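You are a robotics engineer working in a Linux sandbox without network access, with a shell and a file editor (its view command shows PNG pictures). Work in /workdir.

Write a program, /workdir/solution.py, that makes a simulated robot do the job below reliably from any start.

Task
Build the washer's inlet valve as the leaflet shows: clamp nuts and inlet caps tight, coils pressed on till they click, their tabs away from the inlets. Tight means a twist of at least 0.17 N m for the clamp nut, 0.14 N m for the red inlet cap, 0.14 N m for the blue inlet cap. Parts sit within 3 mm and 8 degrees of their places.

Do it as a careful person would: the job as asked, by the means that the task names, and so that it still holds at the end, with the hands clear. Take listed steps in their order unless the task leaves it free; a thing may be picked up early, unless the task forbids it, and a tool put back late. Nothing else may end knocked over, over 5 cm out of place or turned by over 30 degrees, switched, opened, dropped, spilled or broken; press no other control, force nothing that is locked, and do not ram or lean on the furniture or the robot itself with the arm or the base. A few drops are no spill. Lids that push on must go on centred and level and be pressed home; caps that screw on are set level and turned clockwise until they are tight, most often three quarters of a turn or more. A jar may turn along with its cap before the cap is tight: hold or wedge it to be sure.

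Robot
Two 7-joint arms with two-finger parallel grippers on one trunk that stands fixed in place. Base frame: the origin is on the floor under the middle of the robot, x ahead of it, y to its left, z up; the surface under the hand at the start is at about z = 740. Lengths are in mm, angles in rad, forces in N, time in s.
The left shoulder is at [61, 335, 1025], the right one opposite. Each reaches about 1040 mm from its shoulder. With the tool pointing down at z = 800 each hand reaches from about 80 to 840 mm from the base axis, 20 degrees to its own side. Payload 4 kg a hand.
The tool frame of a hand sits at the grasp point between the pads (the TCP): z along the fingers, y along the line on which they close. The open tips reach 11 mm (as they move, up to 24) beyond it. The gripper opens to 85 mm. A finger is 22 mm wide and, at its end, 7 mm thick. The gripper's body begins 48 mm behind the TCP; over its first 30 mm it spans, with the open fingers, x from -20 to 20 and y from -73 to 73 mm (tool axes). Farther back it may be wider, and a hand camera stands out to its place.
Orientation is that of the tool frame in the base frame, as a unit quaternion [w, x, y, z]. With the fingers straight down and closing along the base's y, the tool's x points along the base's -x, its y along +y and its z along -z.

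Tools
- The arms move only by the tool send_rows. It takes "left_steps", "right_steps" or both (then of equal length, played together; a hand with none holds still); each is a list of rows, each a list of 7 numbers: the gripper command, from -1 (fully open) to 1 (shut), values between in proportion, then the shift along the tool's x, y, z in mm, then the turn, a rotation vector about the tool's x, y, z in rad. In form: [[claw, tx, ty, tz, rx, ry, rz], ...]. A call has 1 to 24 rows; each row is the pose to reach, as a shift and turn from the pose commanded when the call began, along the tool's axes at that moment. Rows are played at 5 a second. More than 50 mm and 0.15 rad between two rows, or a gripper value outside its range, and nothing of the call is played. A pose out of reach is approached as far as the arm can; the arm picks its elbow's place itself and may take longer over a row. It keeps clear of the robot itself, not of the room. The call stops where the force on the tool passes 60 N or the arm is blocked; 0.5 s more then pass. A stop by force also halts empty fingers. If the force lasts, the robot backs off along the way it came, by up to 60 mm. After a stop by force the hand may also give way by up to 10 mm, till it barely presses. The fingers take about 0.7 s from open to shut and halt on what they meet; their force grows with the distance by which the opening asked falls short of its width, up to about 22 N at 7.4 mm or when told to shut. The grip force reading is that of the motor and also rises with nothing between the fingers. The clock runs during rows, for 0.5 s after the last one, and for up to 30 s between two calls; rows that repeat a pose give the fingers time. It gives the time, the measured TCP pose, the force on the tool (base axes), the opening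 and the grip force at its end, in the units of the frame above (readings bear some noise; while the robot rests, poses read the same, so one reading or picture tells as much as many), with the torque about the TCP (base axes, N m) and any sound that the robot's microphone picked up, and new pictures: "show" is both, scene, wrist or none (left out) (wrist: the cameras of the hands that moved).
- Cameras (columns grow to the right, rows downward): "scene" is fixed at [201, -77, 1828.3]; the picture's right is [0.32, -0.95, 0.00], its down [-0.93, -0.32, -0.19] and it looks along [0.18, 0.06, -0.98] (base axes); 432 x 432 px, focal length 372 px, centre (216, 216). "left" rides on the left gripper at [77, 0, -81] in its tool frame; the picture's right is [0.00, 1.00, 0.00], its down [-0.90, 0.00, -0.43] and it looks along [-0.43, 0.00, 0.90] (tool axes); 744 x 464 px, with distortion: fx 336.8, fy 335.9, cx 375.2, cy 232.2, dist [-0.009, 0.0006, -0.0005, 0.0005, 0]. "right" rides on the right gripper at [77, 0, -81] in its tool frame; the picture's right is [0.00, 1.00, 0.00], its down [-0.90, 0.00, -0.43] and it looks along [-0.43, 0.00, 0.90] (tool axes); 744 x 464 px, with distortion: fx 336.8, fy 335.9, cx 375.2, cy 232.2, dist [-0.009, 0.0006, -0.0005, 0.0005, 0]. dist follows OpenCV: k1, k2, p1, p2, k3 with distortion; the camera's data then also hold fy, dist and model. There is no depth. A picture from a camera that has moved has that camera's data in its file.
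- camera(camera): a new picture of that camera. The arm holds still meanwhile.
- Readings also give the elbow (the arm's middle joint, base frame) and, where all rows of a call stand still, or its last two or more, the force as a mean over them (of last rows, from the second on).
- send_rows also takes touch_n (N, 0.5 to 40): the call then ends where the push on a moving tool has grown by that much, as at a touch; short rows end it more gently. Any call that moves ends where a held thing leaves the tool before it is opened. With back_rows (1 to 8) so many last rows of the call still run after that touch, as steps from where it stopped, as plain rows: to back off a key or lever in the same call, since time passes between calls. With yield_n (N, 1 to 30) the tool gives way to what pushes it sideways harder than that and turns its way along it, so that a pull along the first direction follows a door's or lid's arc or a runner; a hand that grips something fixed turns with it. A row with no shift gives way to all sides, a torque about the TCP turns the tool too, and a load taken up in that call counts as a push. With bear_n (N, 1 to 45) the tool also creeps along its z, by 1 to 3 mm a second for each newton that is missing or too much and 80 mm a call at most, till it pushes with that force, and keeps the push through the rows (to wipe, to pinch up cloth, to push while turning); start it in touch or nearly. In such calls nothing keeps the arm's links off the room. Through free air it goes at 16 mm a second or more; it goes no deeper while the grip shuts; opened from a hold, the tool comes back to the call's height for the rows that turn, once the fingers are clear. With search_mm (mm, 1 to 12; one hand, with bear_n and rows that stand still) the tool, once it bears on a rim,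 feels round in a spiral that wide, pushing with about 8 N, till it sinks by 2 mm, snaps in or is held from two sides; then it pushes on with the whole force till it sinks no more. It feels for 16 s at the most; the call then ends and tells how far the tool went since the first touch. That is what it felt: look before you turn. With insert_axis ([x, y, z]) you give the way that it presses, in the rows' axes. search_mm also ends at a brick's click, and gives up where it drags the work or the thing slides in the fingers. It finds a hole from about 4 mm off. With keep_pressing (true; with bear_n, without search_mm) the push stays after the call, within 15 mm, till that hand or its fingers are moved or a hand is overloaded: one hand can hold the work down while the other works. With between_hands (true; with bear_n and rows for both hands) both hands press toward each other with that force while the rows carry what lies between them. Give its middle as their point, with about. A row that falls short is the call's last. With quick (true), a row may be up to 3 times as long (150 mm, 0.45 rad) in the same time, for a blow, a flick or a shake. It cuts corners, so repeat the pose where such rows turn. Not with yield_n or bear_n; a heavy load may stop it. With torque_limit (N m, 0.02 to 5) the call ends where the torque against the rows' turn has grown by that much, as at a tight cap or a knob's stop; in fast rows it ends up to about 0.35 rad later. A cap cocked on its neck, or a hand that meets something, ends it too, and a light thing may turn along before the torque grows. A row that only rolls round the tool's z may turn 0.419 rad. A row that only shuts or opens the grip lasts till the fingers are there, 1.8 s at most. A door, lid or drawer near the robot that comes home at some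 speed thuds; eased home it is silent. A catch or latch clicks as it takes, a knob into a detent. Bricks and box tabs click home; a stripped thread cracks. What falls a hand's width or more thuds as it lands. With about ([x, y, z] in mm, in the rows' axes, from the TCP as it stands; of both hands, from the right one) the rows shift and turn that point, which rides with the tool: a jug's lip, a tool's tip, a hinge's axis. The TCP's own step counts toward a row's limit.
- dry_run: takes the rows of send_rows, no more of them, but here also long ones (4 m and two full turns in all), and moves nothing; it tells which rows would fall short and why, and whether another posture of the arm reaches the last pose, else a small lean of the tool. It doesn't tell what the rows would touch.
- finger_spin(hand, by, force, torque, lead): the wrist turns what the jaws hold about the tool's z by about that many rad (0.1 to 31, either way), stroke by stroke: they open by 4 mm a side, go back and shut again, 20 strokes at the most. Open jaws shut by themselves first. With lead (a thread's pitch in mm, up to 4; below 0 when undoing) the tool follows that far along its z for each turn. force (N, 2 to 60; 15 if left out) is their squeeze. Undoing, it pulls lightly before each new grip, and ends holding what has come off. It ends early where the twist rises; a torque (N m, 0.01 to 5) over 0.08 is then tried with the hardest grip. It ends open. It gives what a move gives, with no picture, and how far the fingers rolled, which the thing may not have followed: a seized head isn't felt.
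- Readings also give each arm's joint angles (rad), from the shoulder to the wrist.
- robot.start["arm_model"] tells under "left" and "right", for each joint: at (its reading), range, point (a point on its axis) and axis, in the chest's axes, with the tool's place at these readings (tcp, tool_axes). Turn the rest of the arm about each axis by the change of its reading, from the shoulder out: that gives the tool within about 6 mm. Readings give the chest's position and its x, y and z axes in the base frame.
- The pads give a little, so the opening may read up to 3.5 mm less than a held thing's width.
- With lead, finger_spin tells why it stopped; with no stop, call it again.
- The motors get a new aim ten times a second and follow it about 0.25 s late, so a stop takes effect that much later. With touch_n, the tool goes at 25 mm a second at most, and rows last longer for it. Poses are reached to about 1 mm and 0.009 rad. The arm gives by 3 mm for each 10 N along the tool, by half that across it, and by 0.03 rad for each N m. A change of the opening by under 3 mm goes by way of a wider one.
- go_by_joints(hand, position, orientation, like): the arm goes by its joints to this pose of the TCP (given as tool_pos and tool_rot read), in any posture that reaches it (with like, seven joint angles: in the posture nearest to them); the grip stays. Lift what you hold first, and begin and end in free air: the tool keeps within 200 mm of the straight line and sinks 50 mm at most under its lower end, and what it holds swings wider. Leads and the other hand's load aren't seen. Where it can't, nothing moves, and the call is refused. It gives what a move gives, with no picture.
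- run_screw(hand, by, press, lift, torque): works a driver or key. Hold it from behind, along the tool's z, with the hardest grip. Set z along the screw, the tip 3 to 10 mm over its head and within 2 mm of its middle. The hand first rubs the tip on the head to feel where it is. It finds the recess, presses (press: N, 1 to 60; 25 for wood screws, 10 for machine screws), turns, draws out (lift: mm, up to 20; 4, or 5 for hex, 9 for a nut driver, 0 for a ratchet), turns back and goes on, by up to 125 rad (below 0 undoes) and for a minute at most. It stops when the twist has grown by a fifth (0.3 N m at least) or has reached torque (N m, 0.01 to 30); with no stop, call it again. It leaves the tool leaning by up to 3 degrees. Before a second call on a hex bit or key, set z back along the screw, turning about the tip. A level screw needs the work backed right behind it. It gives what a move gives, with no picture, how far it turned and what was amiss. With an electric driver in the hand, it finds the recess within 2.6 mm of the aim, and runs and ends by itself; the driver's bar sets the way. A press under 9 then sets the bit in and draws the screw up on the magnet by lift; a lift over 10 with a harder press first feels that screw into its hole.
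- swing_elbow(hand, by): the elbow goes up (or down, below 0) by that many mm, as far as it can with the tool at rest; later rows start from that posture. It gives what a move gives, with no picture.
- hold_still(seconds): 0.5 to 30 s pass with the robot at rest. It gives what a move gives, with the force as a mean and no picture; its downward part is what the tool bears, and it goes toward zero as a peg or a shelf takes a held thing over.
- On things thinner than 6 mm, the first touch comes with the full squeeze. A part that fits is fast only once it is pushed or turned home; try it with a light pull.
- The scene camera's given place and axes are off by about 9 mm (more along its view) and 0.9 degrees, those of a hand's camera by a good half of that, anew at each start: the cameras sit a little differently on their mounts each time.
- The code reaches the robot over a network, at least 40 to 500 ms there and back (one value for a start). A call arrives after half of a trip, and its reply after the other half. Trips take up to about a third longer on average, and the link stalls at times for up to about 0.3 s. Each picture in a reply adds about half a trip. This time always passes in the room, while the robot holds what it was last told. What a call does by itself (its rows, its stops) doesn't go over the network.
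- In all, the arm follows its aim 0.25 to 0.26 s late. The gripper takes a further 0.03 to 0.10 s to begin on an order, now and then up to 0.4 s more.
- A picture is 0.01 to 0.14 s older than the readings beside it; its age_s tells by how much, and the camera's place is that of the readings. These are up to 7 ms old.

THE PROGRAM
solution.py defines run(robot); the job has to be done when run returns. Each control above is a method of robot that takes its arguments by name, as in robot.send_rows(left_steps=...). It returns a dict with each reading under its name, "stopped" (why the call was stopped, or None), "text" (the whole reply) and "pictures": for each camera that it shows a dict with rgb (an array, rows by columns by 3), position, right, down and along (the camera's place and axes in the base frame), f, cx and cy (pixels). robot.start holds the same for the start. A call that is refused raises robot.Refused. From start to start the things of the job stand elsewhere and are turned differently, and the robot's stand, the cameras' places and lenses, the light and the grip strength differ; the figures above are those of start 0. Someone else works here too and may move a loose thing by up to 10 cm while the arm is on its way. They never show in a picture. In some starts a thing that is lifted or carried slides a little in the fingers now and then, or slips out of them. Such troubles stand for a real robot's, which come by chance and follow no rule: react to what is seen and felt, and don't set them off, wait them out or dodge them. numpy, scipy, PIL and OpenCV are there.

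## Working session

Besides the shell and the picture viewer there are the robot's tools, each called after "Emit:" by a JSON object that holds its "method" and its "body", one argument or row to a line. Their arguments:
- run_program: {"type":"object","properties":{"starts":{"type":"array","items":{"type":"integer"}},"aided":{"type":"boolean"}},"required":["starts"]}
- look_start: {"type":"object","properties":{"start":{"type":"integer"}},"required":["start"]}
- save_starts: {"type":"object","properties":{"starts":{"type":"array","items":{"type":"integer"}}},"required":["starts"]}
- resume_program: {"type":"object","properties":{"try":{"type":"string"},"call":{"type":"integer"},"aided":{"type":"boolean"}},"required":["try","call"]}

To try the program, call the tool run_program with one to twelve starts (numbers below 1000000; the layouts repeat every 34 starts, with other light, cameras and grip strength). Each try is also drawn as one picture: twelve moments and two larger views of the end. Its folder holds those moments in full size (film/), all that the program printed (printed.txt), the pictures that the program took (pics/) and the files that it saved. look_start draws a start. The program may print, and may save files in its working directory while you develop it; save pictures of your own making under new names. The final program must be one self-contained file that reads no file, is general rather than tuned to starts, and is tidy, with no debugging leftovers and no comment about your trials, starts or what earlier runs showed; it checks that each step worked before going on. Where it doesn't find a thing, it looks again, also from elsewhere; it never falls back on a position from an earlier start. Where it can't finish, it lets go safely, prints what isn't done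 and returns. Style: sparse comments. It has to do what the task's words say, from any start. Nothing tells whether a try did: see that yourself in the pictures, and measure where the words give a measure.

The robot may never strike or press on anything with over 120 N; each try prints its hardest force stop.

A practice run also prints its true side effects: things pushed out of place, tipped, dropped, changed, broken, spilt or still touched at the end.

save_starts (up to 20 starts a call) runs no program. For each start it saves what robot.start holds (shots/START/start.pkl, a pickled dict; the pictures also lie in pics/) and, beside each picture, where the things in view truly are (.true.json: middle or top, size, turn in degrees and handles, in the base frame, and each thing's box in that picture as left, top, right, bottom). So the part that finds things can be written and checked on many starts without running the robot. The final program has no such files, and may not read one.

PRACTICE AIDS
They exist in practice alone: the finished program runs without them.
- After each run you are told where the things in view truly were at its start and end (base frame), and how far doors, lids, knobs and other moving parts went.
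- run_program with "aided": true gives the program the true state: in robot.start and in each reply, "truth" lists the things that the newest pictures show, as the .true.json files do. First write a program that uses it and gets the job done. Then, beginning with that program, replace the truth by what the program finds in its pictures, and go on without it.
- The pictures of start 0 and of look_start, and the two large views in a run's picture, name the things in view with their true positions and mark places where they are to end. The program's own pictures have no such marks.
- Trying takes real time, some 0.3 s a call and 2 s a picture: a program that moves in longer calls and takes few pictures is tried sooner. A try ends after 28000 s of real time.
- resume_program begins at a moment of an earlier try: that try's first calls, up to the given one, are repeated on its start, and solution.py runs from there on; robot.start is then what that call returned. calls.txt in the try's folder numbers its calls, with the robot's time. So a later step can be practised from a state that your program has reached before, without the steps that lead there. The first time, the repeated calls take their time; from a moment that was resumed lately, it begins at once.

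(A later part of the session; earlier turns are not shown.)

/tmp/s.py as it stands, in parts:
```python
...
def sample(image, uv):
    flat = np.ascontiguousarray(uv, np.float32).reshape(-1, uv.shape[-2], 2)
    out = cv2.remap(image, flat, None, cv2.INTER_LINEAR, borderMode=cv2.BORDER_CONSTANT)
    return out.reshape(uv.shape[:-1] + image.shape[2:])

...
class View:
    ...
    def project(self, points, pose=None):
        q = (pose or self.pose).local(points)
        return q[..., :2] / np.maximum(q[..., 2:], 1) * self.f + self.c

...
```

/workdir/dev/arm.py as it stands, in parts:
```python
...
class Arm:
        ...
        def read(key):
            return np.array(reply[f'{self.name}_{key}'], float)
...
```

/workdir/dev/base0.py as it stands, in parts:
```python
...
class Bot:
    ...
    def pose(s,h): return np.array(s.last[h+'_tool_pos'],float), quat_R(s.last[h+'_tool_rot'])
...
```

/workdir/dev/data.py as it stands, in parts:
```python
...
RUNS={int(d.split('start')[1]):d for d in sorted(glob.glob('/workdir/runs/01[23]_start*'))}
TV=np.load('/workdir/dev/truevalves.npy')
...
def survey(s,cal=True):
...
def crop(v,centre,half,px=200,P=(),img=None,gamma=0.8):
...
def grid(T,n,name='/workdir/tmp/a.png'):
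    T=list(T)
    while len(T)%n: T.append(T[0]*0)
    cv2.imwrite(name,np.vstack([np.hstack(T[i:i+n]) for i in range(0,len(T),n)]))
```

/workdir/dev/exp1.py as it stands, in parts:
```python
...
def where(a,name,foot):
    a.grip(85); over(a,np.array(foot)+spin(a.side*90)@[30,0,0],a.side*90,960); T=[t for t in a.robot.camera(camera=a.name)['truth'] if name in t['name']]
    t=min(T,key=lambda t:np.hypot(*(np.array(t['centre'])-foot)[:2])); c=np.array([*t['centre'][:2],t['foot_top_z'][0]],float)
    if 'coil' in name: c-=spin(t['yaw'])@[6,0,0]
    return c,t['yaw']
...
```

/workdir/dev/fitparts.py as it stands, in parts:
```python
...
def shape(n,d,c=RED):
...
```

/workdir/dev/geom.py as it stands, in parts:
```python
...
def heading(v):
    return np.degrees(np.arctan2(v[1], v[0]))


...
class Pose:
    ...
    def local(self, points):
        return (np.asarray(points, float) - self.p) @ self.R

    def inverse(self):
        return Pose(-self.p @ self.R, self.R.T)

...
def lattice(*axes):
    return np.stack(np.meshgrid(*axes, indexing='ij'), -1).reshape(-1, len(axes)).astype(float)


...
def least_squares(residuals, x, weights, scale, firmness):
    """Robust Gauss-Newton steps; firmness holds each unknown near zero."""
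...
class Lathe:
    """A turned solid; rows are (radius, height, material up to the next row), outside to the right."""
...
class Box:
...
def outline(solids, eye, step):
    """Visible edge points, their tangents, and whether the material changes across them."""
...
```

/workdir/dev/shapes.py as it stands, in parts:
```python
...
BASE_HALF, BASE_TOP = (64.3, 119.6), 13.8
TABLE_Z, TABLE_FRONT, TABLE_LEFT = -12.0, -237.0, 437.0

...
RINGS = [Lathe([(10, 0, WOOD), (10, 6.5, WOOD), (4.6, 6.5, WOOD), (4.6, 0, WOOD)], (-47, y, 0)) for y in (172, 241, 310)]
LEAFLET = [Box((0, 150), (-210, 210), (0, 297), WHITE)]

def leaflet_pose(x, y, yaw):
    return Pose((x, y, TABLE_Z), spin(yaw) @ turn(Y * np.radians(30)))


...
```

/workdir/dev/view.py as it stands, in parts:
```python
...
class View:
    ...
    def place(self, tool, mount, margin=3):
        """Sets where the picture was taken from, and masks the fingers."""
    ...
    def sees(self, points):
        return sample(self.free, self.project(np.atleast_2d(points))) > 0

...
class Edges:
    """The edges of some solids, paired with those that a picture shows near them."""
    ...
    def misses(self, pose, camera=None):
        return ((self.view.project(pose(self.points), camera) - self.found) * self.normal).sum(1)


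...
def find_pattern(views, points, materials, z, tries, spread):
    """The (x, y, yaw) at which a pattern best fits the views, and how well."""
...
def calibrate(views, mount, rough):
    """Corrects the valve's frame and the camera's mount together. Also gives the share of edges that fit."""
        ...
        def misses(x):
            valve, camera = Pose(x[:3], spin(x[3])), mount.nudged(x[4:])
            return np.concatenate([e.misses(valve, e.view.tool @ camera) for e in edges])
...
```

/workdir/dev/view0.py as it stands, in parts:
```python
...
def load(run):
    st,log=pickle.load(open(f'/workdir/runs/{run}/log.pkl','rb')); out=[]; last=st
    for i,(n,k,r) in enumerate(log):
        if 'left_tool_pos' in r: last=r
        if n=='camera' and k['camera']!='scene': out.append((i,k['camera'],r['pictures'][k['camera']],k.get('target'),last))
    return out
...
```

View /workdir/tmp/a.png

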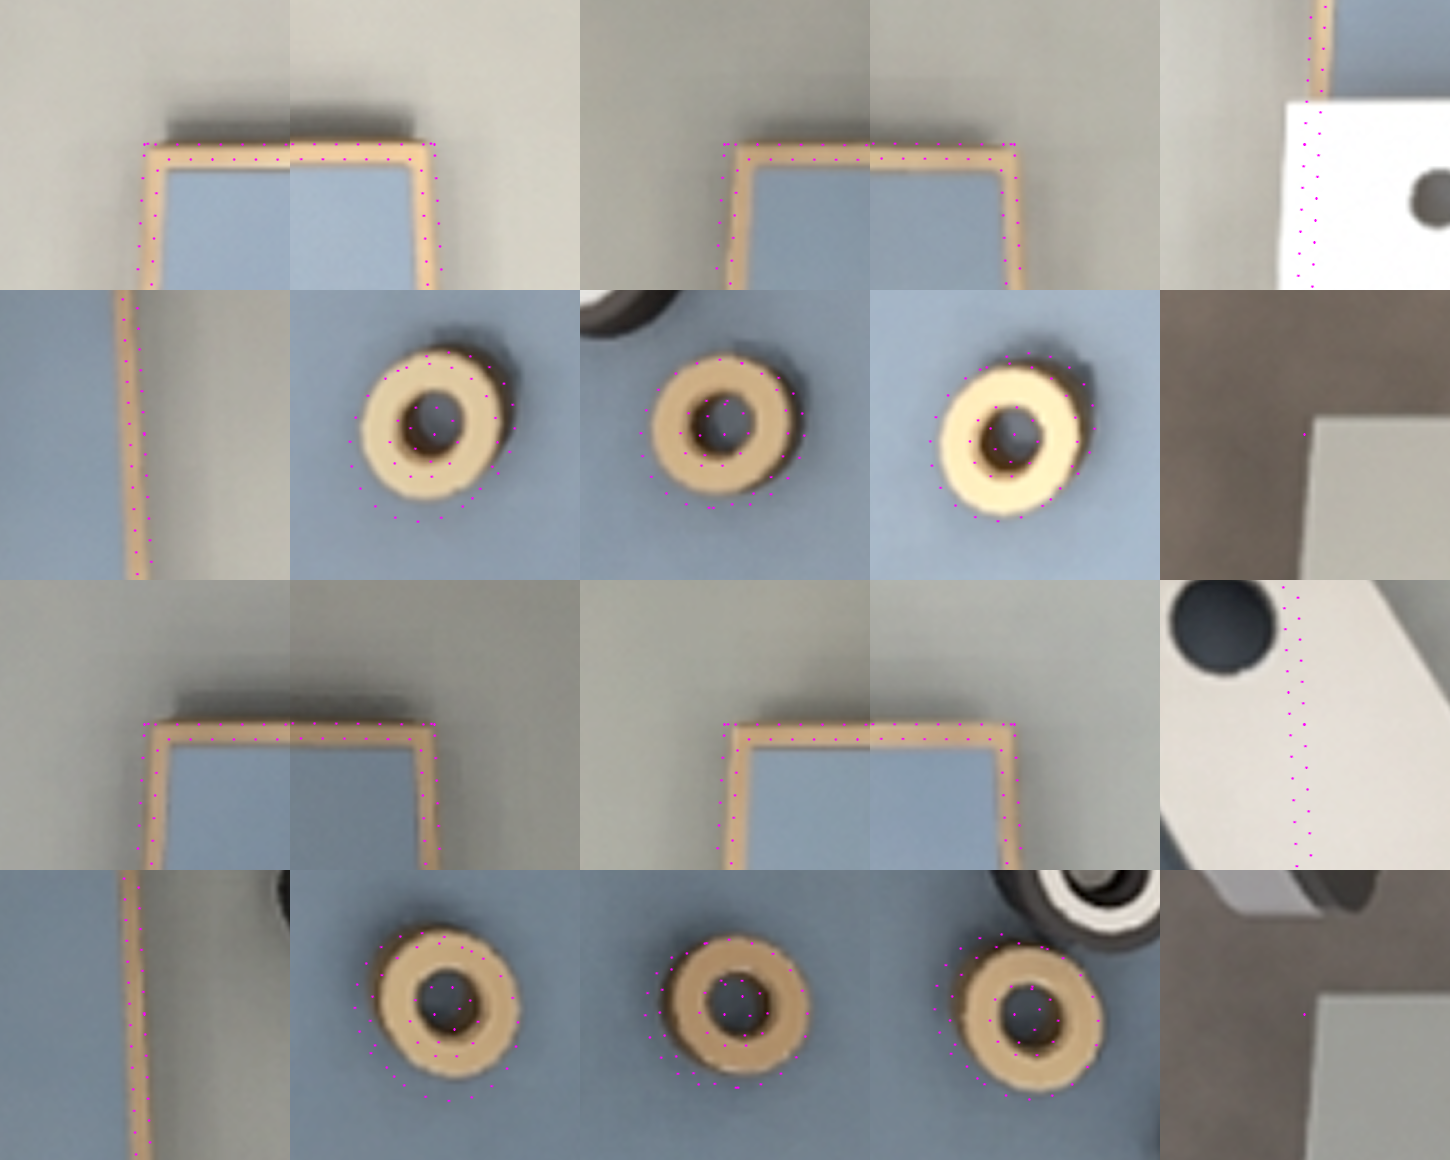

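```bash
cd /workdir/dev; cat > t1.py <<'E'
from data import *
import view
def mk(d):
    return [Box((d[0],d[1]),(-d[2],d[2]),(TABLE_Z,-0.1),WOOD),Box((d[0]+d[3],d[1]-d[3]),(-d[2]+d[3],d[2]-d[3]),(-1,0),MAT)],[Lathe([(d[8],0,WOOD),(d[8],d[9],WOOD),(d[10],d[9],WOOD),(d[10],0,WOOD)],(d[4],y,0)) for y in d[5:8]]
d=np.array([-195.5,103.5,350,3,-46,175,242.5,310,9.5,6,4.3])
D={(s,h):list(x) for s in (4,6,28,33,25,2) for h,x in survey(s,False).items()}
for it in range(4):
    view.BOARD,view.RINGS=mk(d); ob=[];rg=[[],[],[]]
    for (s,h),x in D.items():
        f,m,V=x; ch,m,fit=calibrate(V[1:],m,False); x[0]=f@ch; x[1]=m
        for v in V: v.place(ch.inverse()@v.tool,m)
        for v in V[1:]:
            e=Edges(v,sum(mk(d),[]),Pose(),2,3); r=e.misses(Pose()); P=e.points
            J=np.array([(e.misses(Pose(a*.01))-r)/.01 for a in np.eye(3)]).T; G=np.zeros((len(P),11))
            b=np.hypot(P[:,0]-d[4],0)<11; b&=(P[:,1]>160)&(P[:,1]<325); top=P[:,2]>-.5
            for k,(ax,val,sg) in enumerate(((0,d[0],1),(0,d[1],-1))):
                o=abs(P[:,0]-val)<.01; i=abs(P[:,0]-val-sg*d[3])<.01; G[(o|i)&top,k]=J[(o|i)&top,0]; G[i,3]+=sg*J[i,0]
            o=abs(abs(P[:,1])-d[2])<.01; i=abs(abs(P[:,1])-d[2]+d[3])<.01; G[(o|i)&top,2]=(J[:,1]*np.sign(P[:,1]))[(o|i)&top]; G[i,3]-=(J[:,1]*np.sign(P[:,1]))[i]
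            for k in range(3):
                q=P-[d[4],d[5+k],0]; rr=np.hypot(q[:,0],q[:,1]); i=(rr<11)&(P[:,2]>d[9]-.1); G[i,4]=J[i,0]; G[i,5+k]=J[i,1]; G[i,9]=J[i,2]
                rad=(J[:,:2]*q[:,:2]).sum(1)/rr; G[i&(rr>7),8]=rad[i&(rr>7)]; G[i&(rr<7),10]=rad[i&(rr<7)]
            ob.append((G,r,e.weight/(1+r*r/.5)))
    G,r,w=(np.concatenate(a) for a in zip(*ob)); d=d-np.linalg.solve((G.T*w)@G,(G.T*w)@r); print(d,np.array([heading(x[0].R[:,0]) for x in D.values()]),np.mean([x[0].p-[*TV[s],752] for (s,h),x in D.items()],0),np.std([x[0].p-[*TV[s],752] for (s,h),x in D.items()],0))
E
python3 t1.py
```

```text
[-195.22  103.4   349.76    2.68  -46.01  174.32  242.22  310.08    9.28    6.33    4.34] [ 0.01  0.07  0.01  0.   -0.01 -0.01 -0.05  0.04 -0.01  0.03 -0.01 -0.02] [-0.04  0.04  0.12] [0.12 0.12 0.35]
[-195.1   103.35  349.65    2.54  -45.99  174.1   242.12  310.09    9.21    6.48    4.37] [ 0.03  0.04  0.02  0.   -0.01 -0.02 -0.04  0.03 -0.    0.03 -0.   -0.02] [-0.05  0.05  0.09] [0.13 0.12 0.35]
[-195.03  103.33  349.59    2.47  -45.97  174.05  242.09  310.09    9.2     6.52    4.39] [ 0.03  0.04  0.02 -0.   -0.01 -0.03 -0.03  0.02  0.    0.02  0.   -0.02] [-0.05  0.05  0.08] [0.13 0.12 0.34]
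[-194.99  103.31  349.55    2.43  -45.95  174.03  242.08  310.08    9.2     6.54    4.39] [ 0.04  0.03  0.03 -0.01 -0.   -0.03 -0.03  0.01  0.    0.02  0.01 -0.03] [-0.06  0.05  0.07] [0.13 0.12 0.34]
```

```bash
cd /workdir/dev; python3 - <<'E'
s=open('shapes.py').read()
a=s.index('BOARD = '); b=s.index('LEAFLET = ')
s=s[:a]+'''BOARD = [Box((-195, 103.3), (-349.6, 349.6), (TABLE_Z, -0.1), WOOD), Box((-192.6, 100.9), (-347.2, 347.2), (-1, 0), MAT)]
RINGS = [Lathe([(9.2, 0, WOOD), (9.2, 6.5, WOOD), (4.4, 6.5, WOOD), (4.4, 0, WOOD)], (-46, y, 0)) for y in (174, 242, 310)]
'''+s[b:]
s=s.replace("-12.0, -237.0, 437.0","-12.0, -236.0, 439.0")
open('shapes.py','w').write(s)
E
cat > t1.py <<'E'
from data import *
C={}
for s in RUNS:
    for h,(f,m,V) in survey(s,False).items():
        tot=Pose()
        for k in range(2):
            ch,m,fit=calibrate(V[1:],m,False); tot=tot@ch
            for v in V: v.place(ch.inverse()@v.tool,m)
        C[s,h]=(tot,m); print(s,h[0],round(heading((f@tot).R[:,0]),2),(f@tot).p-[*TV[s],752],end=' | ' if h=='left' else '\n')
pickle.dump(C,open('cal2.pkl','wb'))
T=[]
for s in (17,16):
    S=survey(s); V=S['left'][2][5:]+S['right'][2][5:]
    g=lattice(np.arange(380,-280,-1.),np.arange(560,-620,-1.),[-12]).reshape(660,1180,3)
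    best=np.full(g.shape[:2],1e9); im=np.zeros(g.shape,'uint8')
    for v in V:
        uv=v.project(g); d=np.linalg.norm(g-v.pose.p,axis=2)+1e9*(sample(v.free,uv)==0); k=d<best; im[k]=sample(v.rgb,uv)[k]; best=np.minimum(best,d)
    T.append(im[...,::-1])
grid(T,1)
E
python3 t1.py
```

```text
11 l 0.0 [-0.1   0.09  0.35] | 11 r -0.02 [0.18 0.11 0.38]
17 l 0.02 [ 0.39  0.49 -0.07] | 17 r 0.01 [0.24 0.48 0.27]
1 l 0.0 [-0.03 -0.08 -0.16] | 1 r 0.03 [ 0.05 -0.08  0.3 ]
16 l 0.01 [-0.04 -0.05 -0.49] | 16 r 0.04 [-0.21  0.07 -0.21]
19 l 0.02 [0.16 0.11 0.6 ] | 19 r 0.03 [0.12 0.03 0.01]
2 l 0.0 [ 0.2  -0.19  0.26] | 2 r -0.03 [-0.15  0.15 -0.35]
21 l -0.0 [-0.29 -0.22  0.3 ] | 21 r 0.03 [-0.15 -0.18 -0.07]
25 l 0.0 [-0.02  0.18  0.18] | 25 r 0.01 [-0.09  0.05  0.27]
28 l -0.0 [ 0.05 -0.04  0.52] | 28 r -0.03 [-0.07 -0.08 -0.29]
33 l -0.03 [-0.17 -0.01 -0.14] | 33 r 0.0 [0.05 0.1  0.27]
4 l 0.04 [-0.   -0.02 -0.1 ] | 4 r 0.03 [-0.09  0.23 -0.56]
6 l 0.02 [-0.1   0.23  0.26] | 6 r -0.01 [-0.35  0.04  0.56]
7 l 0.01 [-0.2  -0.11  0.16] | 7 r -0.02 [ 0.   -0.14 -0.44]
8 l 0.05 [-0.29  0.22  0.26] | 8 r 0.02 [-0.15  0.45 -0.23]
```

View /workdir/tmp/a.png

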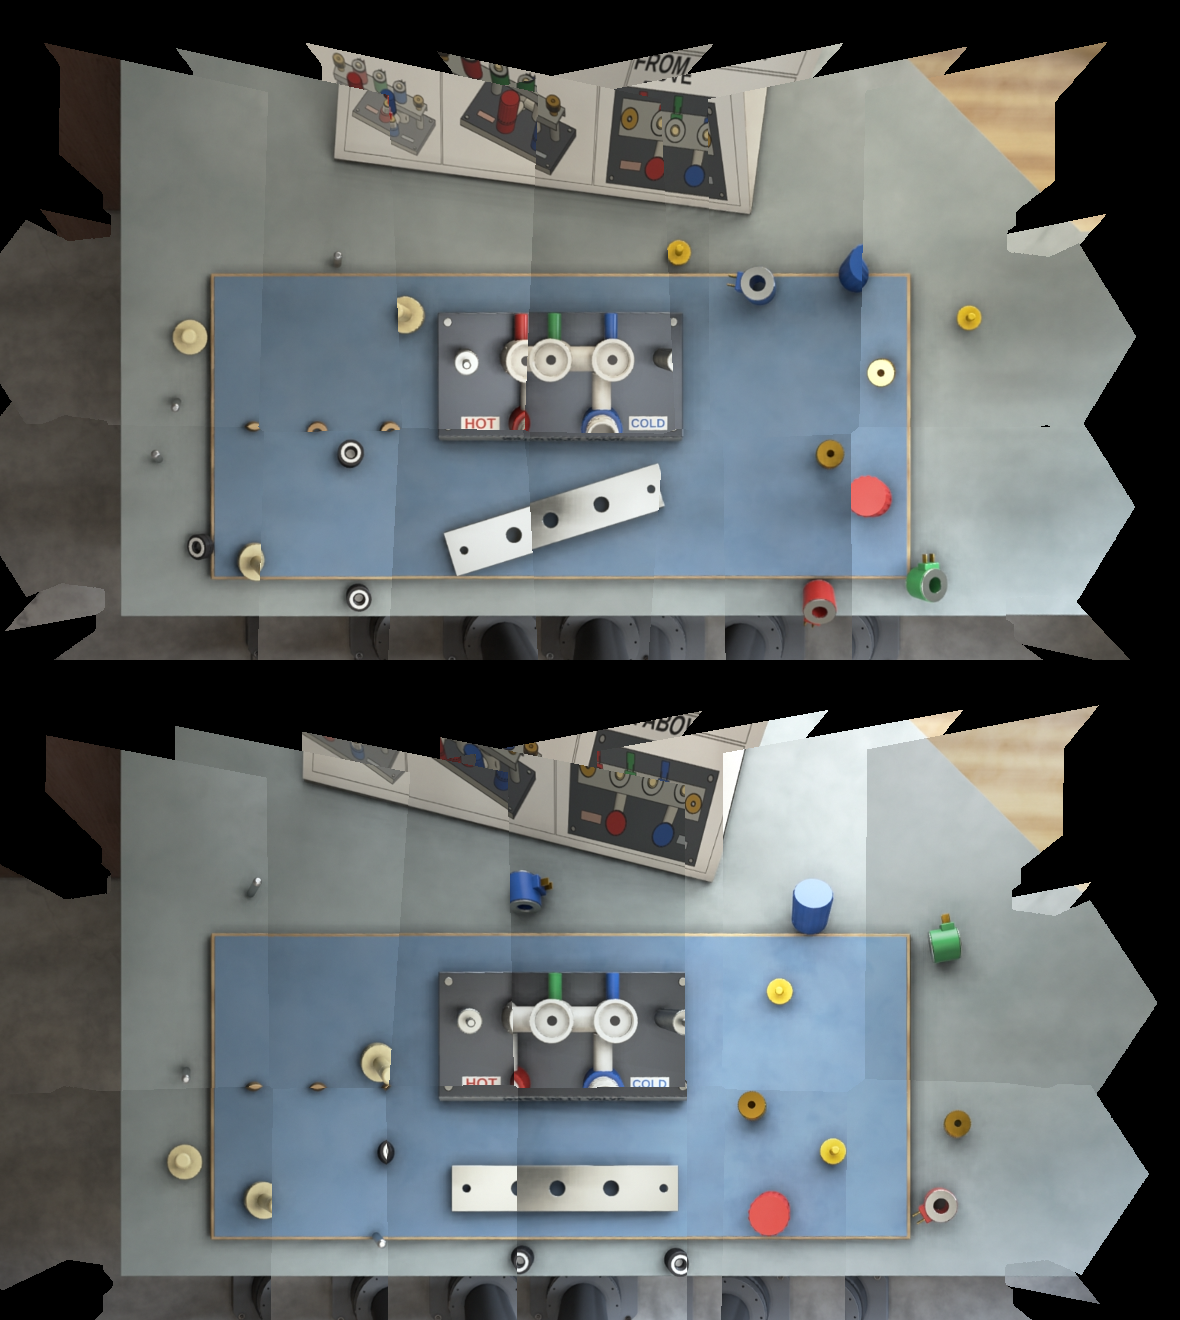

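```bash
cd /workdir/dev; cat >> view.py <<'E'


def find_leaflet(views):
    sheet = lattice([0], np.arange(-204, 205, 12), np.arange(6, 150, 12))
    panel = (np.abs(sheet[:, 1] + 125) < 66) & (np.abs(sheet[:, 2] - 42) < 36)
    front = np.vstack([lattice((-6, -14, -24), np.arange(-228, 229, 12), [0]), lattice(np.arange(0, 60, 12), (-222, 222), [0])])
    points = np.vstack([sheet @ leaflet_pose(0, 0, 0).R.T, front])
    materials = np.r_[np.where(panel, SLATE, WHITE), np.full(len(front), TABLE)]
    tries = lattice(np.arange(130, 330, 12), np.arange(-150, 151, 15), np.arange(-28, 29, 4))
    place, score = find_pattern(views, points, materials, TABLE_Z, tries, (7, 9, 3))
    for reach in (8, 5, 3):
        edges = [Edges(view, LEAFLET, leaflet_pose(*place), reach, 8) for view in views]
        weights = np.concatenate([e.weight * (e.points[:, 0] < 1) for e in edges])
        place = place + least_squares(lambda x: np.concatenate([e.misses(leaflet_pose(*place + x)) for e in edges]),
                                      np.zeros(3), weights, reach / 3, np.ones(3))
    return leaflet_pose(*place), score
E
cat > t1.py <<'E'
from data import *
T=[];LF={}
for s in RUNS:
    S=survey(s); V0=[S[h][2][0] for h in S]; V=[v for h in S for v in S[h][2][1:] ]
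    t=time.time(); p0,s0=find_leaflet(V0); U=sorted(V,key=lambda v:-v.sees(p0(lattice([0],np.arange(-200,201,20),(0,40,80)))).sum())[:4]
    p,sc=find_leaflet(U); LF[s]=p
    print(s,p0.p[:2],round(heading(p0.R[:,0]),1),round(s0,2),'|',p.p[:2],round(heading(p.R[:,0]),1),round(sc,2),round(time.time()-t,1))
    v=U[0]; T.append(crop(v,p([0,0,30]),260,360,p(outline(LEAFLET,p.local(v.pose.p),8)[0])))
pickle.dump(LF,open('leaf.pkl','wb'))
grid(T[:12],4)
E
python3 t1.py
```

```text
11 [177.71  27.73] -0.7 0.5 | [ 121.46 -114.31] 13.2 0.24 4.1
17 [198.07  15.86] -7.5 0.34 | [262.88 166.98] -23.6 0.31 3.5
1 [187.97 -44.23] -6.3 0.52 | [204.96  88.45] -3.7 0.28 3.4
16 [212.06  47.05] -14.2 0.28 | [209.71  47.05] -13.7 0.24 3.5
19 [172.77  52.72] -0.1 0.38 | [170.77  41.14] -0.0 0.27 3.8
2 [173.45 112.09] 1.2 0.38 | [172.42 108.17] 1.0 0.38 3.8
21 [189.53 -11.18] -3.4 0.39 | [199.41 112.99] -1.7 0.26 3.8
25 [207.88 -17.54] 1.3 0.47 | [262.73 139.42] -17.8 0.3 4.2
28 [208.37  -1.43] 7.5 0.4 | [193.68 117.97] 11.5 0.3 4.9
33 [189.16 115.14] -5.3 0.36 | [186.95 110.93] -3.4 0.31 4.8
4 [189.64  24.89] -6.3 0.52 | [128.75  -0.66] 21.1 0.23 4.4
6 [196.24  71.99] 5.5 0.36 | [195.72  63.74] 5.5 0.23 4.0
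7 [205.65  22.64] -4.4 0.43 | [207.91 151.03] 10.2 0.24 4.8
8 [179.41  -8.26] -5.5 0.46 | [243.81 141.58] -24.1 0.32 4.9
```

View /workdir/tmp/a.png

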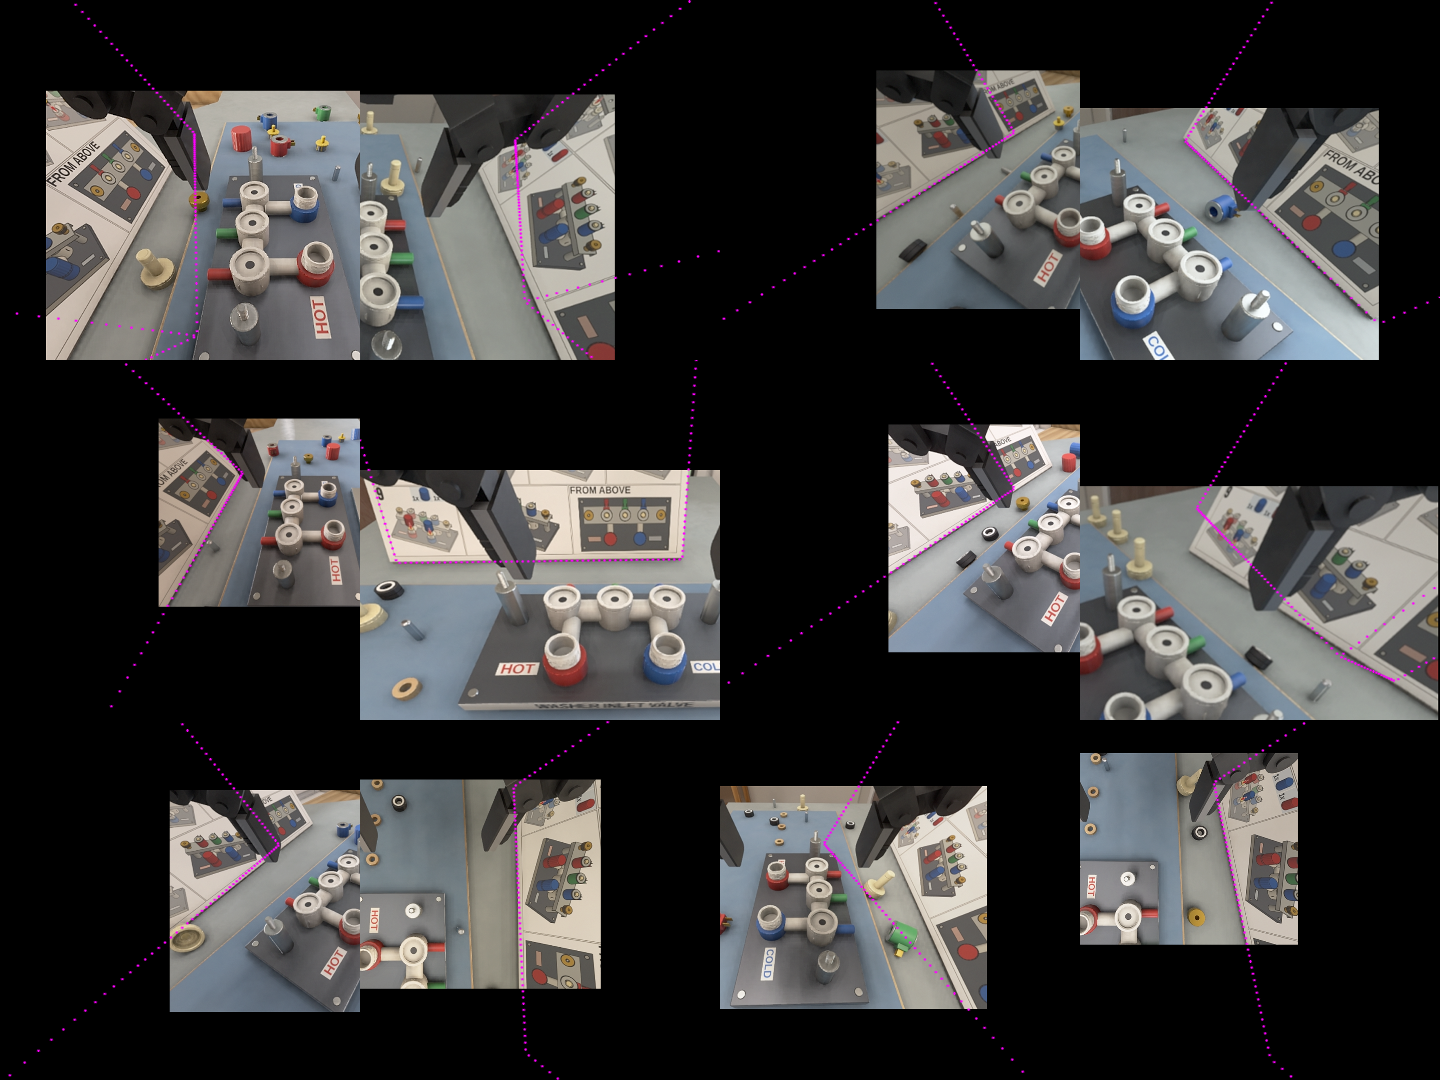

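```bash
cd /workdir/dev; cat > t1.py <<'E'
from data import *
LF=pickle.load(open('leaf.pkl','rb')); T=[]
for s in (2,16):
    S=survey(s); V=[v for h in S for v in S[h][2]]; p=LF[s]
    g=lattice([0],np.arange(230,-230,-.5),np.arange(200,-20,-.5)).reshape(920,440,3).transpose(1,0,2); W=p(g)
    st=np.array([np.where(sample(v.free,v.project(W))[...,None]>0,sample(v.rgb,v.project(W)),np.nan) for v in V],'f4')
    im=np.nan_to_num(np.nanmedian(st,0)).astype('uint8')[...,::-1].copy()
    for y in range(-200,201,50): cv2.putText(im,str(y),(int((230-y)*2)-10,435),0,.4,(255,0,255)); cv2.line(im,(int((230-y)*2),400),(int((230-y)*2),420),(255,0,255))
    for z in range(0,200,50): cv2.putText(im,str(z),(0,int((200-z)*2)),0,.4,(255,0,255))
    T.append(im)
grid(T,1)
E
python3 t1.py 2>/dev/null
```

```text
(no output)
```

View /workdir/tmp/a.png

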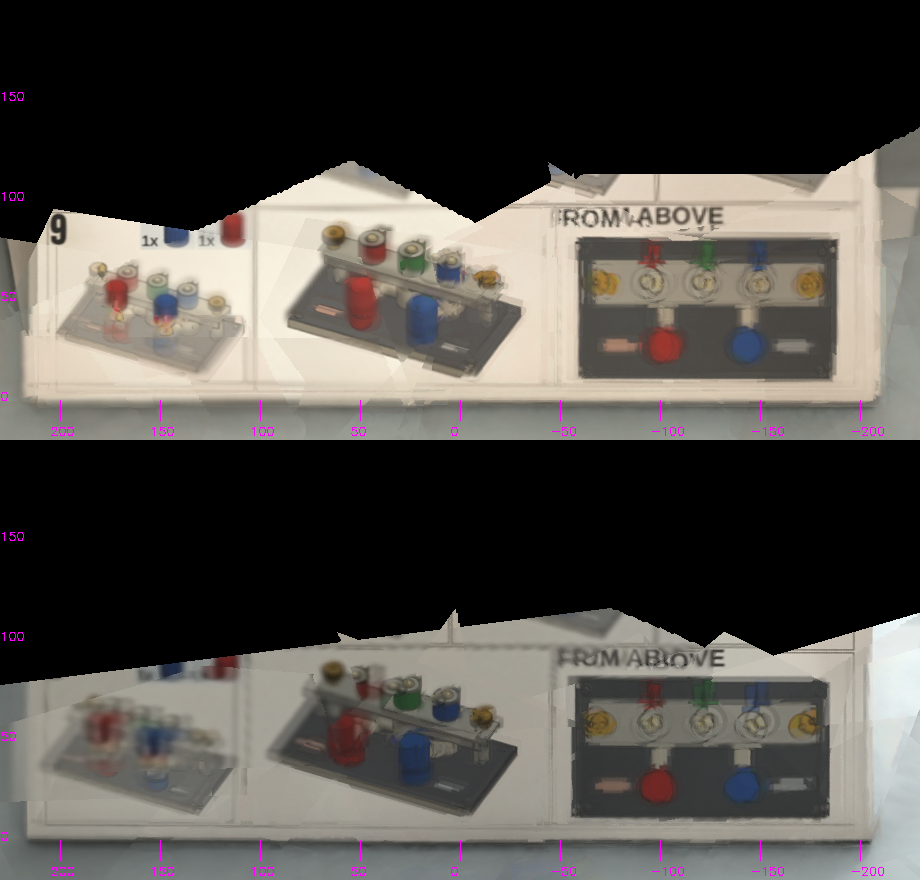

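```bash
cd /workdir/dev; python3 - <<'E'
s=open('view.py').read()
s=s[:s.index('def find_leaflet')]+'''def find_leaflet(views):
    """Finds the sheet by the three dark drawings along its foot."""
    sheet = lattice([0], np.arange(-205, 206, 10), np.arange(4, 100, 10))
    y, z = sheet[:, 1:].T
    ink = np.select([(abs(y + 125) < 65) & (abs(z - 45) < 36), np.hypot((y - 26) / 58, (z - 42 - 0.2 * (y - 26)) / 28) < 1,
                     np.hypot((y - 152) / 44, (z - 40) / 24) < 1], [SLATE, SLATE, STEEL], WHITE)
    front = lattice((-6, -16), np.arange(-220, 221, 10), [0])
    points, materials = np.vstack([sheet @ leaflet_pose(0, 0, 0).R.T, front]), np.r_[ink, np.full(len(front), TABLE)]
    tries = lattice(np.arange(130, 330, 12), np.arange(-180, 181, 15), np.arange(-28, 29, 4))
    place, score = find_pattern(views, points, materials, TABLE_Z, tries, (7, 9, 3))
    for reach in (5, 3):
        edges = [Edges(view, LEAFLET, leaflet_pose(*place), reach, 8) for view in views]
        weights = np.concatenate([e.weight * (e.points[:, 0] < 1) for e in edges])
        place = place + least_squares(lambda x: np.concatenate([e.misses(leaflet_pose(*place + x)) for e in edges]),
                                      np.zeros(3), weights, reach / 3, np.ones(3))
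    return leaflet_pose(*place), score
'''
open('view.py','w').write(s)
s=open('shapes.py').read().replace("(-210, 210), (0, 297)","(-212, 212), (0, 300)"); open('shapes.py','w').write(s)
E
cat > t1.py <<'E'
from data import *
T=[];LF={}
for s in RUNS:
    S=survey(s); V0=[S[h][2][0] for h in S]; V=[v for h in S for v in S[h][2][1:] ]
    t=time.time(); p0,s0=find_leaflet(V0); U=[max(S[h][2][1:5],key=lambda v:v.sees(p0(lattice([0],np.arange(-200,201,20),(0,40,80)))).sum()) for h in S]
    p,sc=find_leaflet(U); LF[s]=p0
    print(s,p0.p[:2],round(heading(p0.R[:,0]),1),round(s0,2),'|',p.p[:2],round(heading(p.R[:,0]),1),round(sc,2),round(time.time()-t,1))
    v=V0[1]; T.append(crop(v,p0([0,0,30]),260,360,p0(outline(LEAFLET,p0.local(v.pose.p),8)[0]))[90:270])
pickle.dump(LF,open('leaf.pkl','wb'))
grid(T,4)
E
python3 t1.py
```

```text
11 [177.72  26.03] -0.7 0.63 | [184.16  26.19] -3.3 0.45 3.0
17 [198.41  18.23] -7.5 0.41 | [200.13  20.58] -9.9 0.47 2.9
1 [188.68 -37.91] -6.3 0.69 | [195.64 -38.94] -7.5 0.46 2.7
16 [213.74  52.92] -14.3 0.5 | [218.91  55.08] -13.9 0.53 2.9
19 [172.72  53.68] -0.1 0.53 | [179.3   46.75] -2.8 0.48 3.0
2 [173.47 111.28] 1.2 0.55 | [174.05 113.85] 1.8 0.51 2.9
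21 [189.47 -11.82] -3.4 0.53 | [191.59 -18.98] -3.4 0.49 3.0
25 [207.92 -18.14] 1.3 0.57 | [208.85 -21.26] 1.0 0.44 3.1
28 [210.8   -2.17] 6.3 0.53 | [215.4   -3.68] 5.3 0.4 3.6
33 [189.28 116.23] -5.3 0.51 | [194.43 117.03] -7.9 0.53 3.6
4 [189.93  27.85] -6.3 0.61 | [189.88  28.22] -6.3 0.43 3.5
6 [196.48  70.05] 5.5 0.56 | [197.95  69.04] 5.0 0.43 3.7
7 [205.81  24.62] -4.3 0.51 | [212.76  24.28] -4.8 0.41 3.7
8 [179.33  -8.73] -5.6 0.63 | [188.3   -2.73] -5.6 0.46 3.8
```

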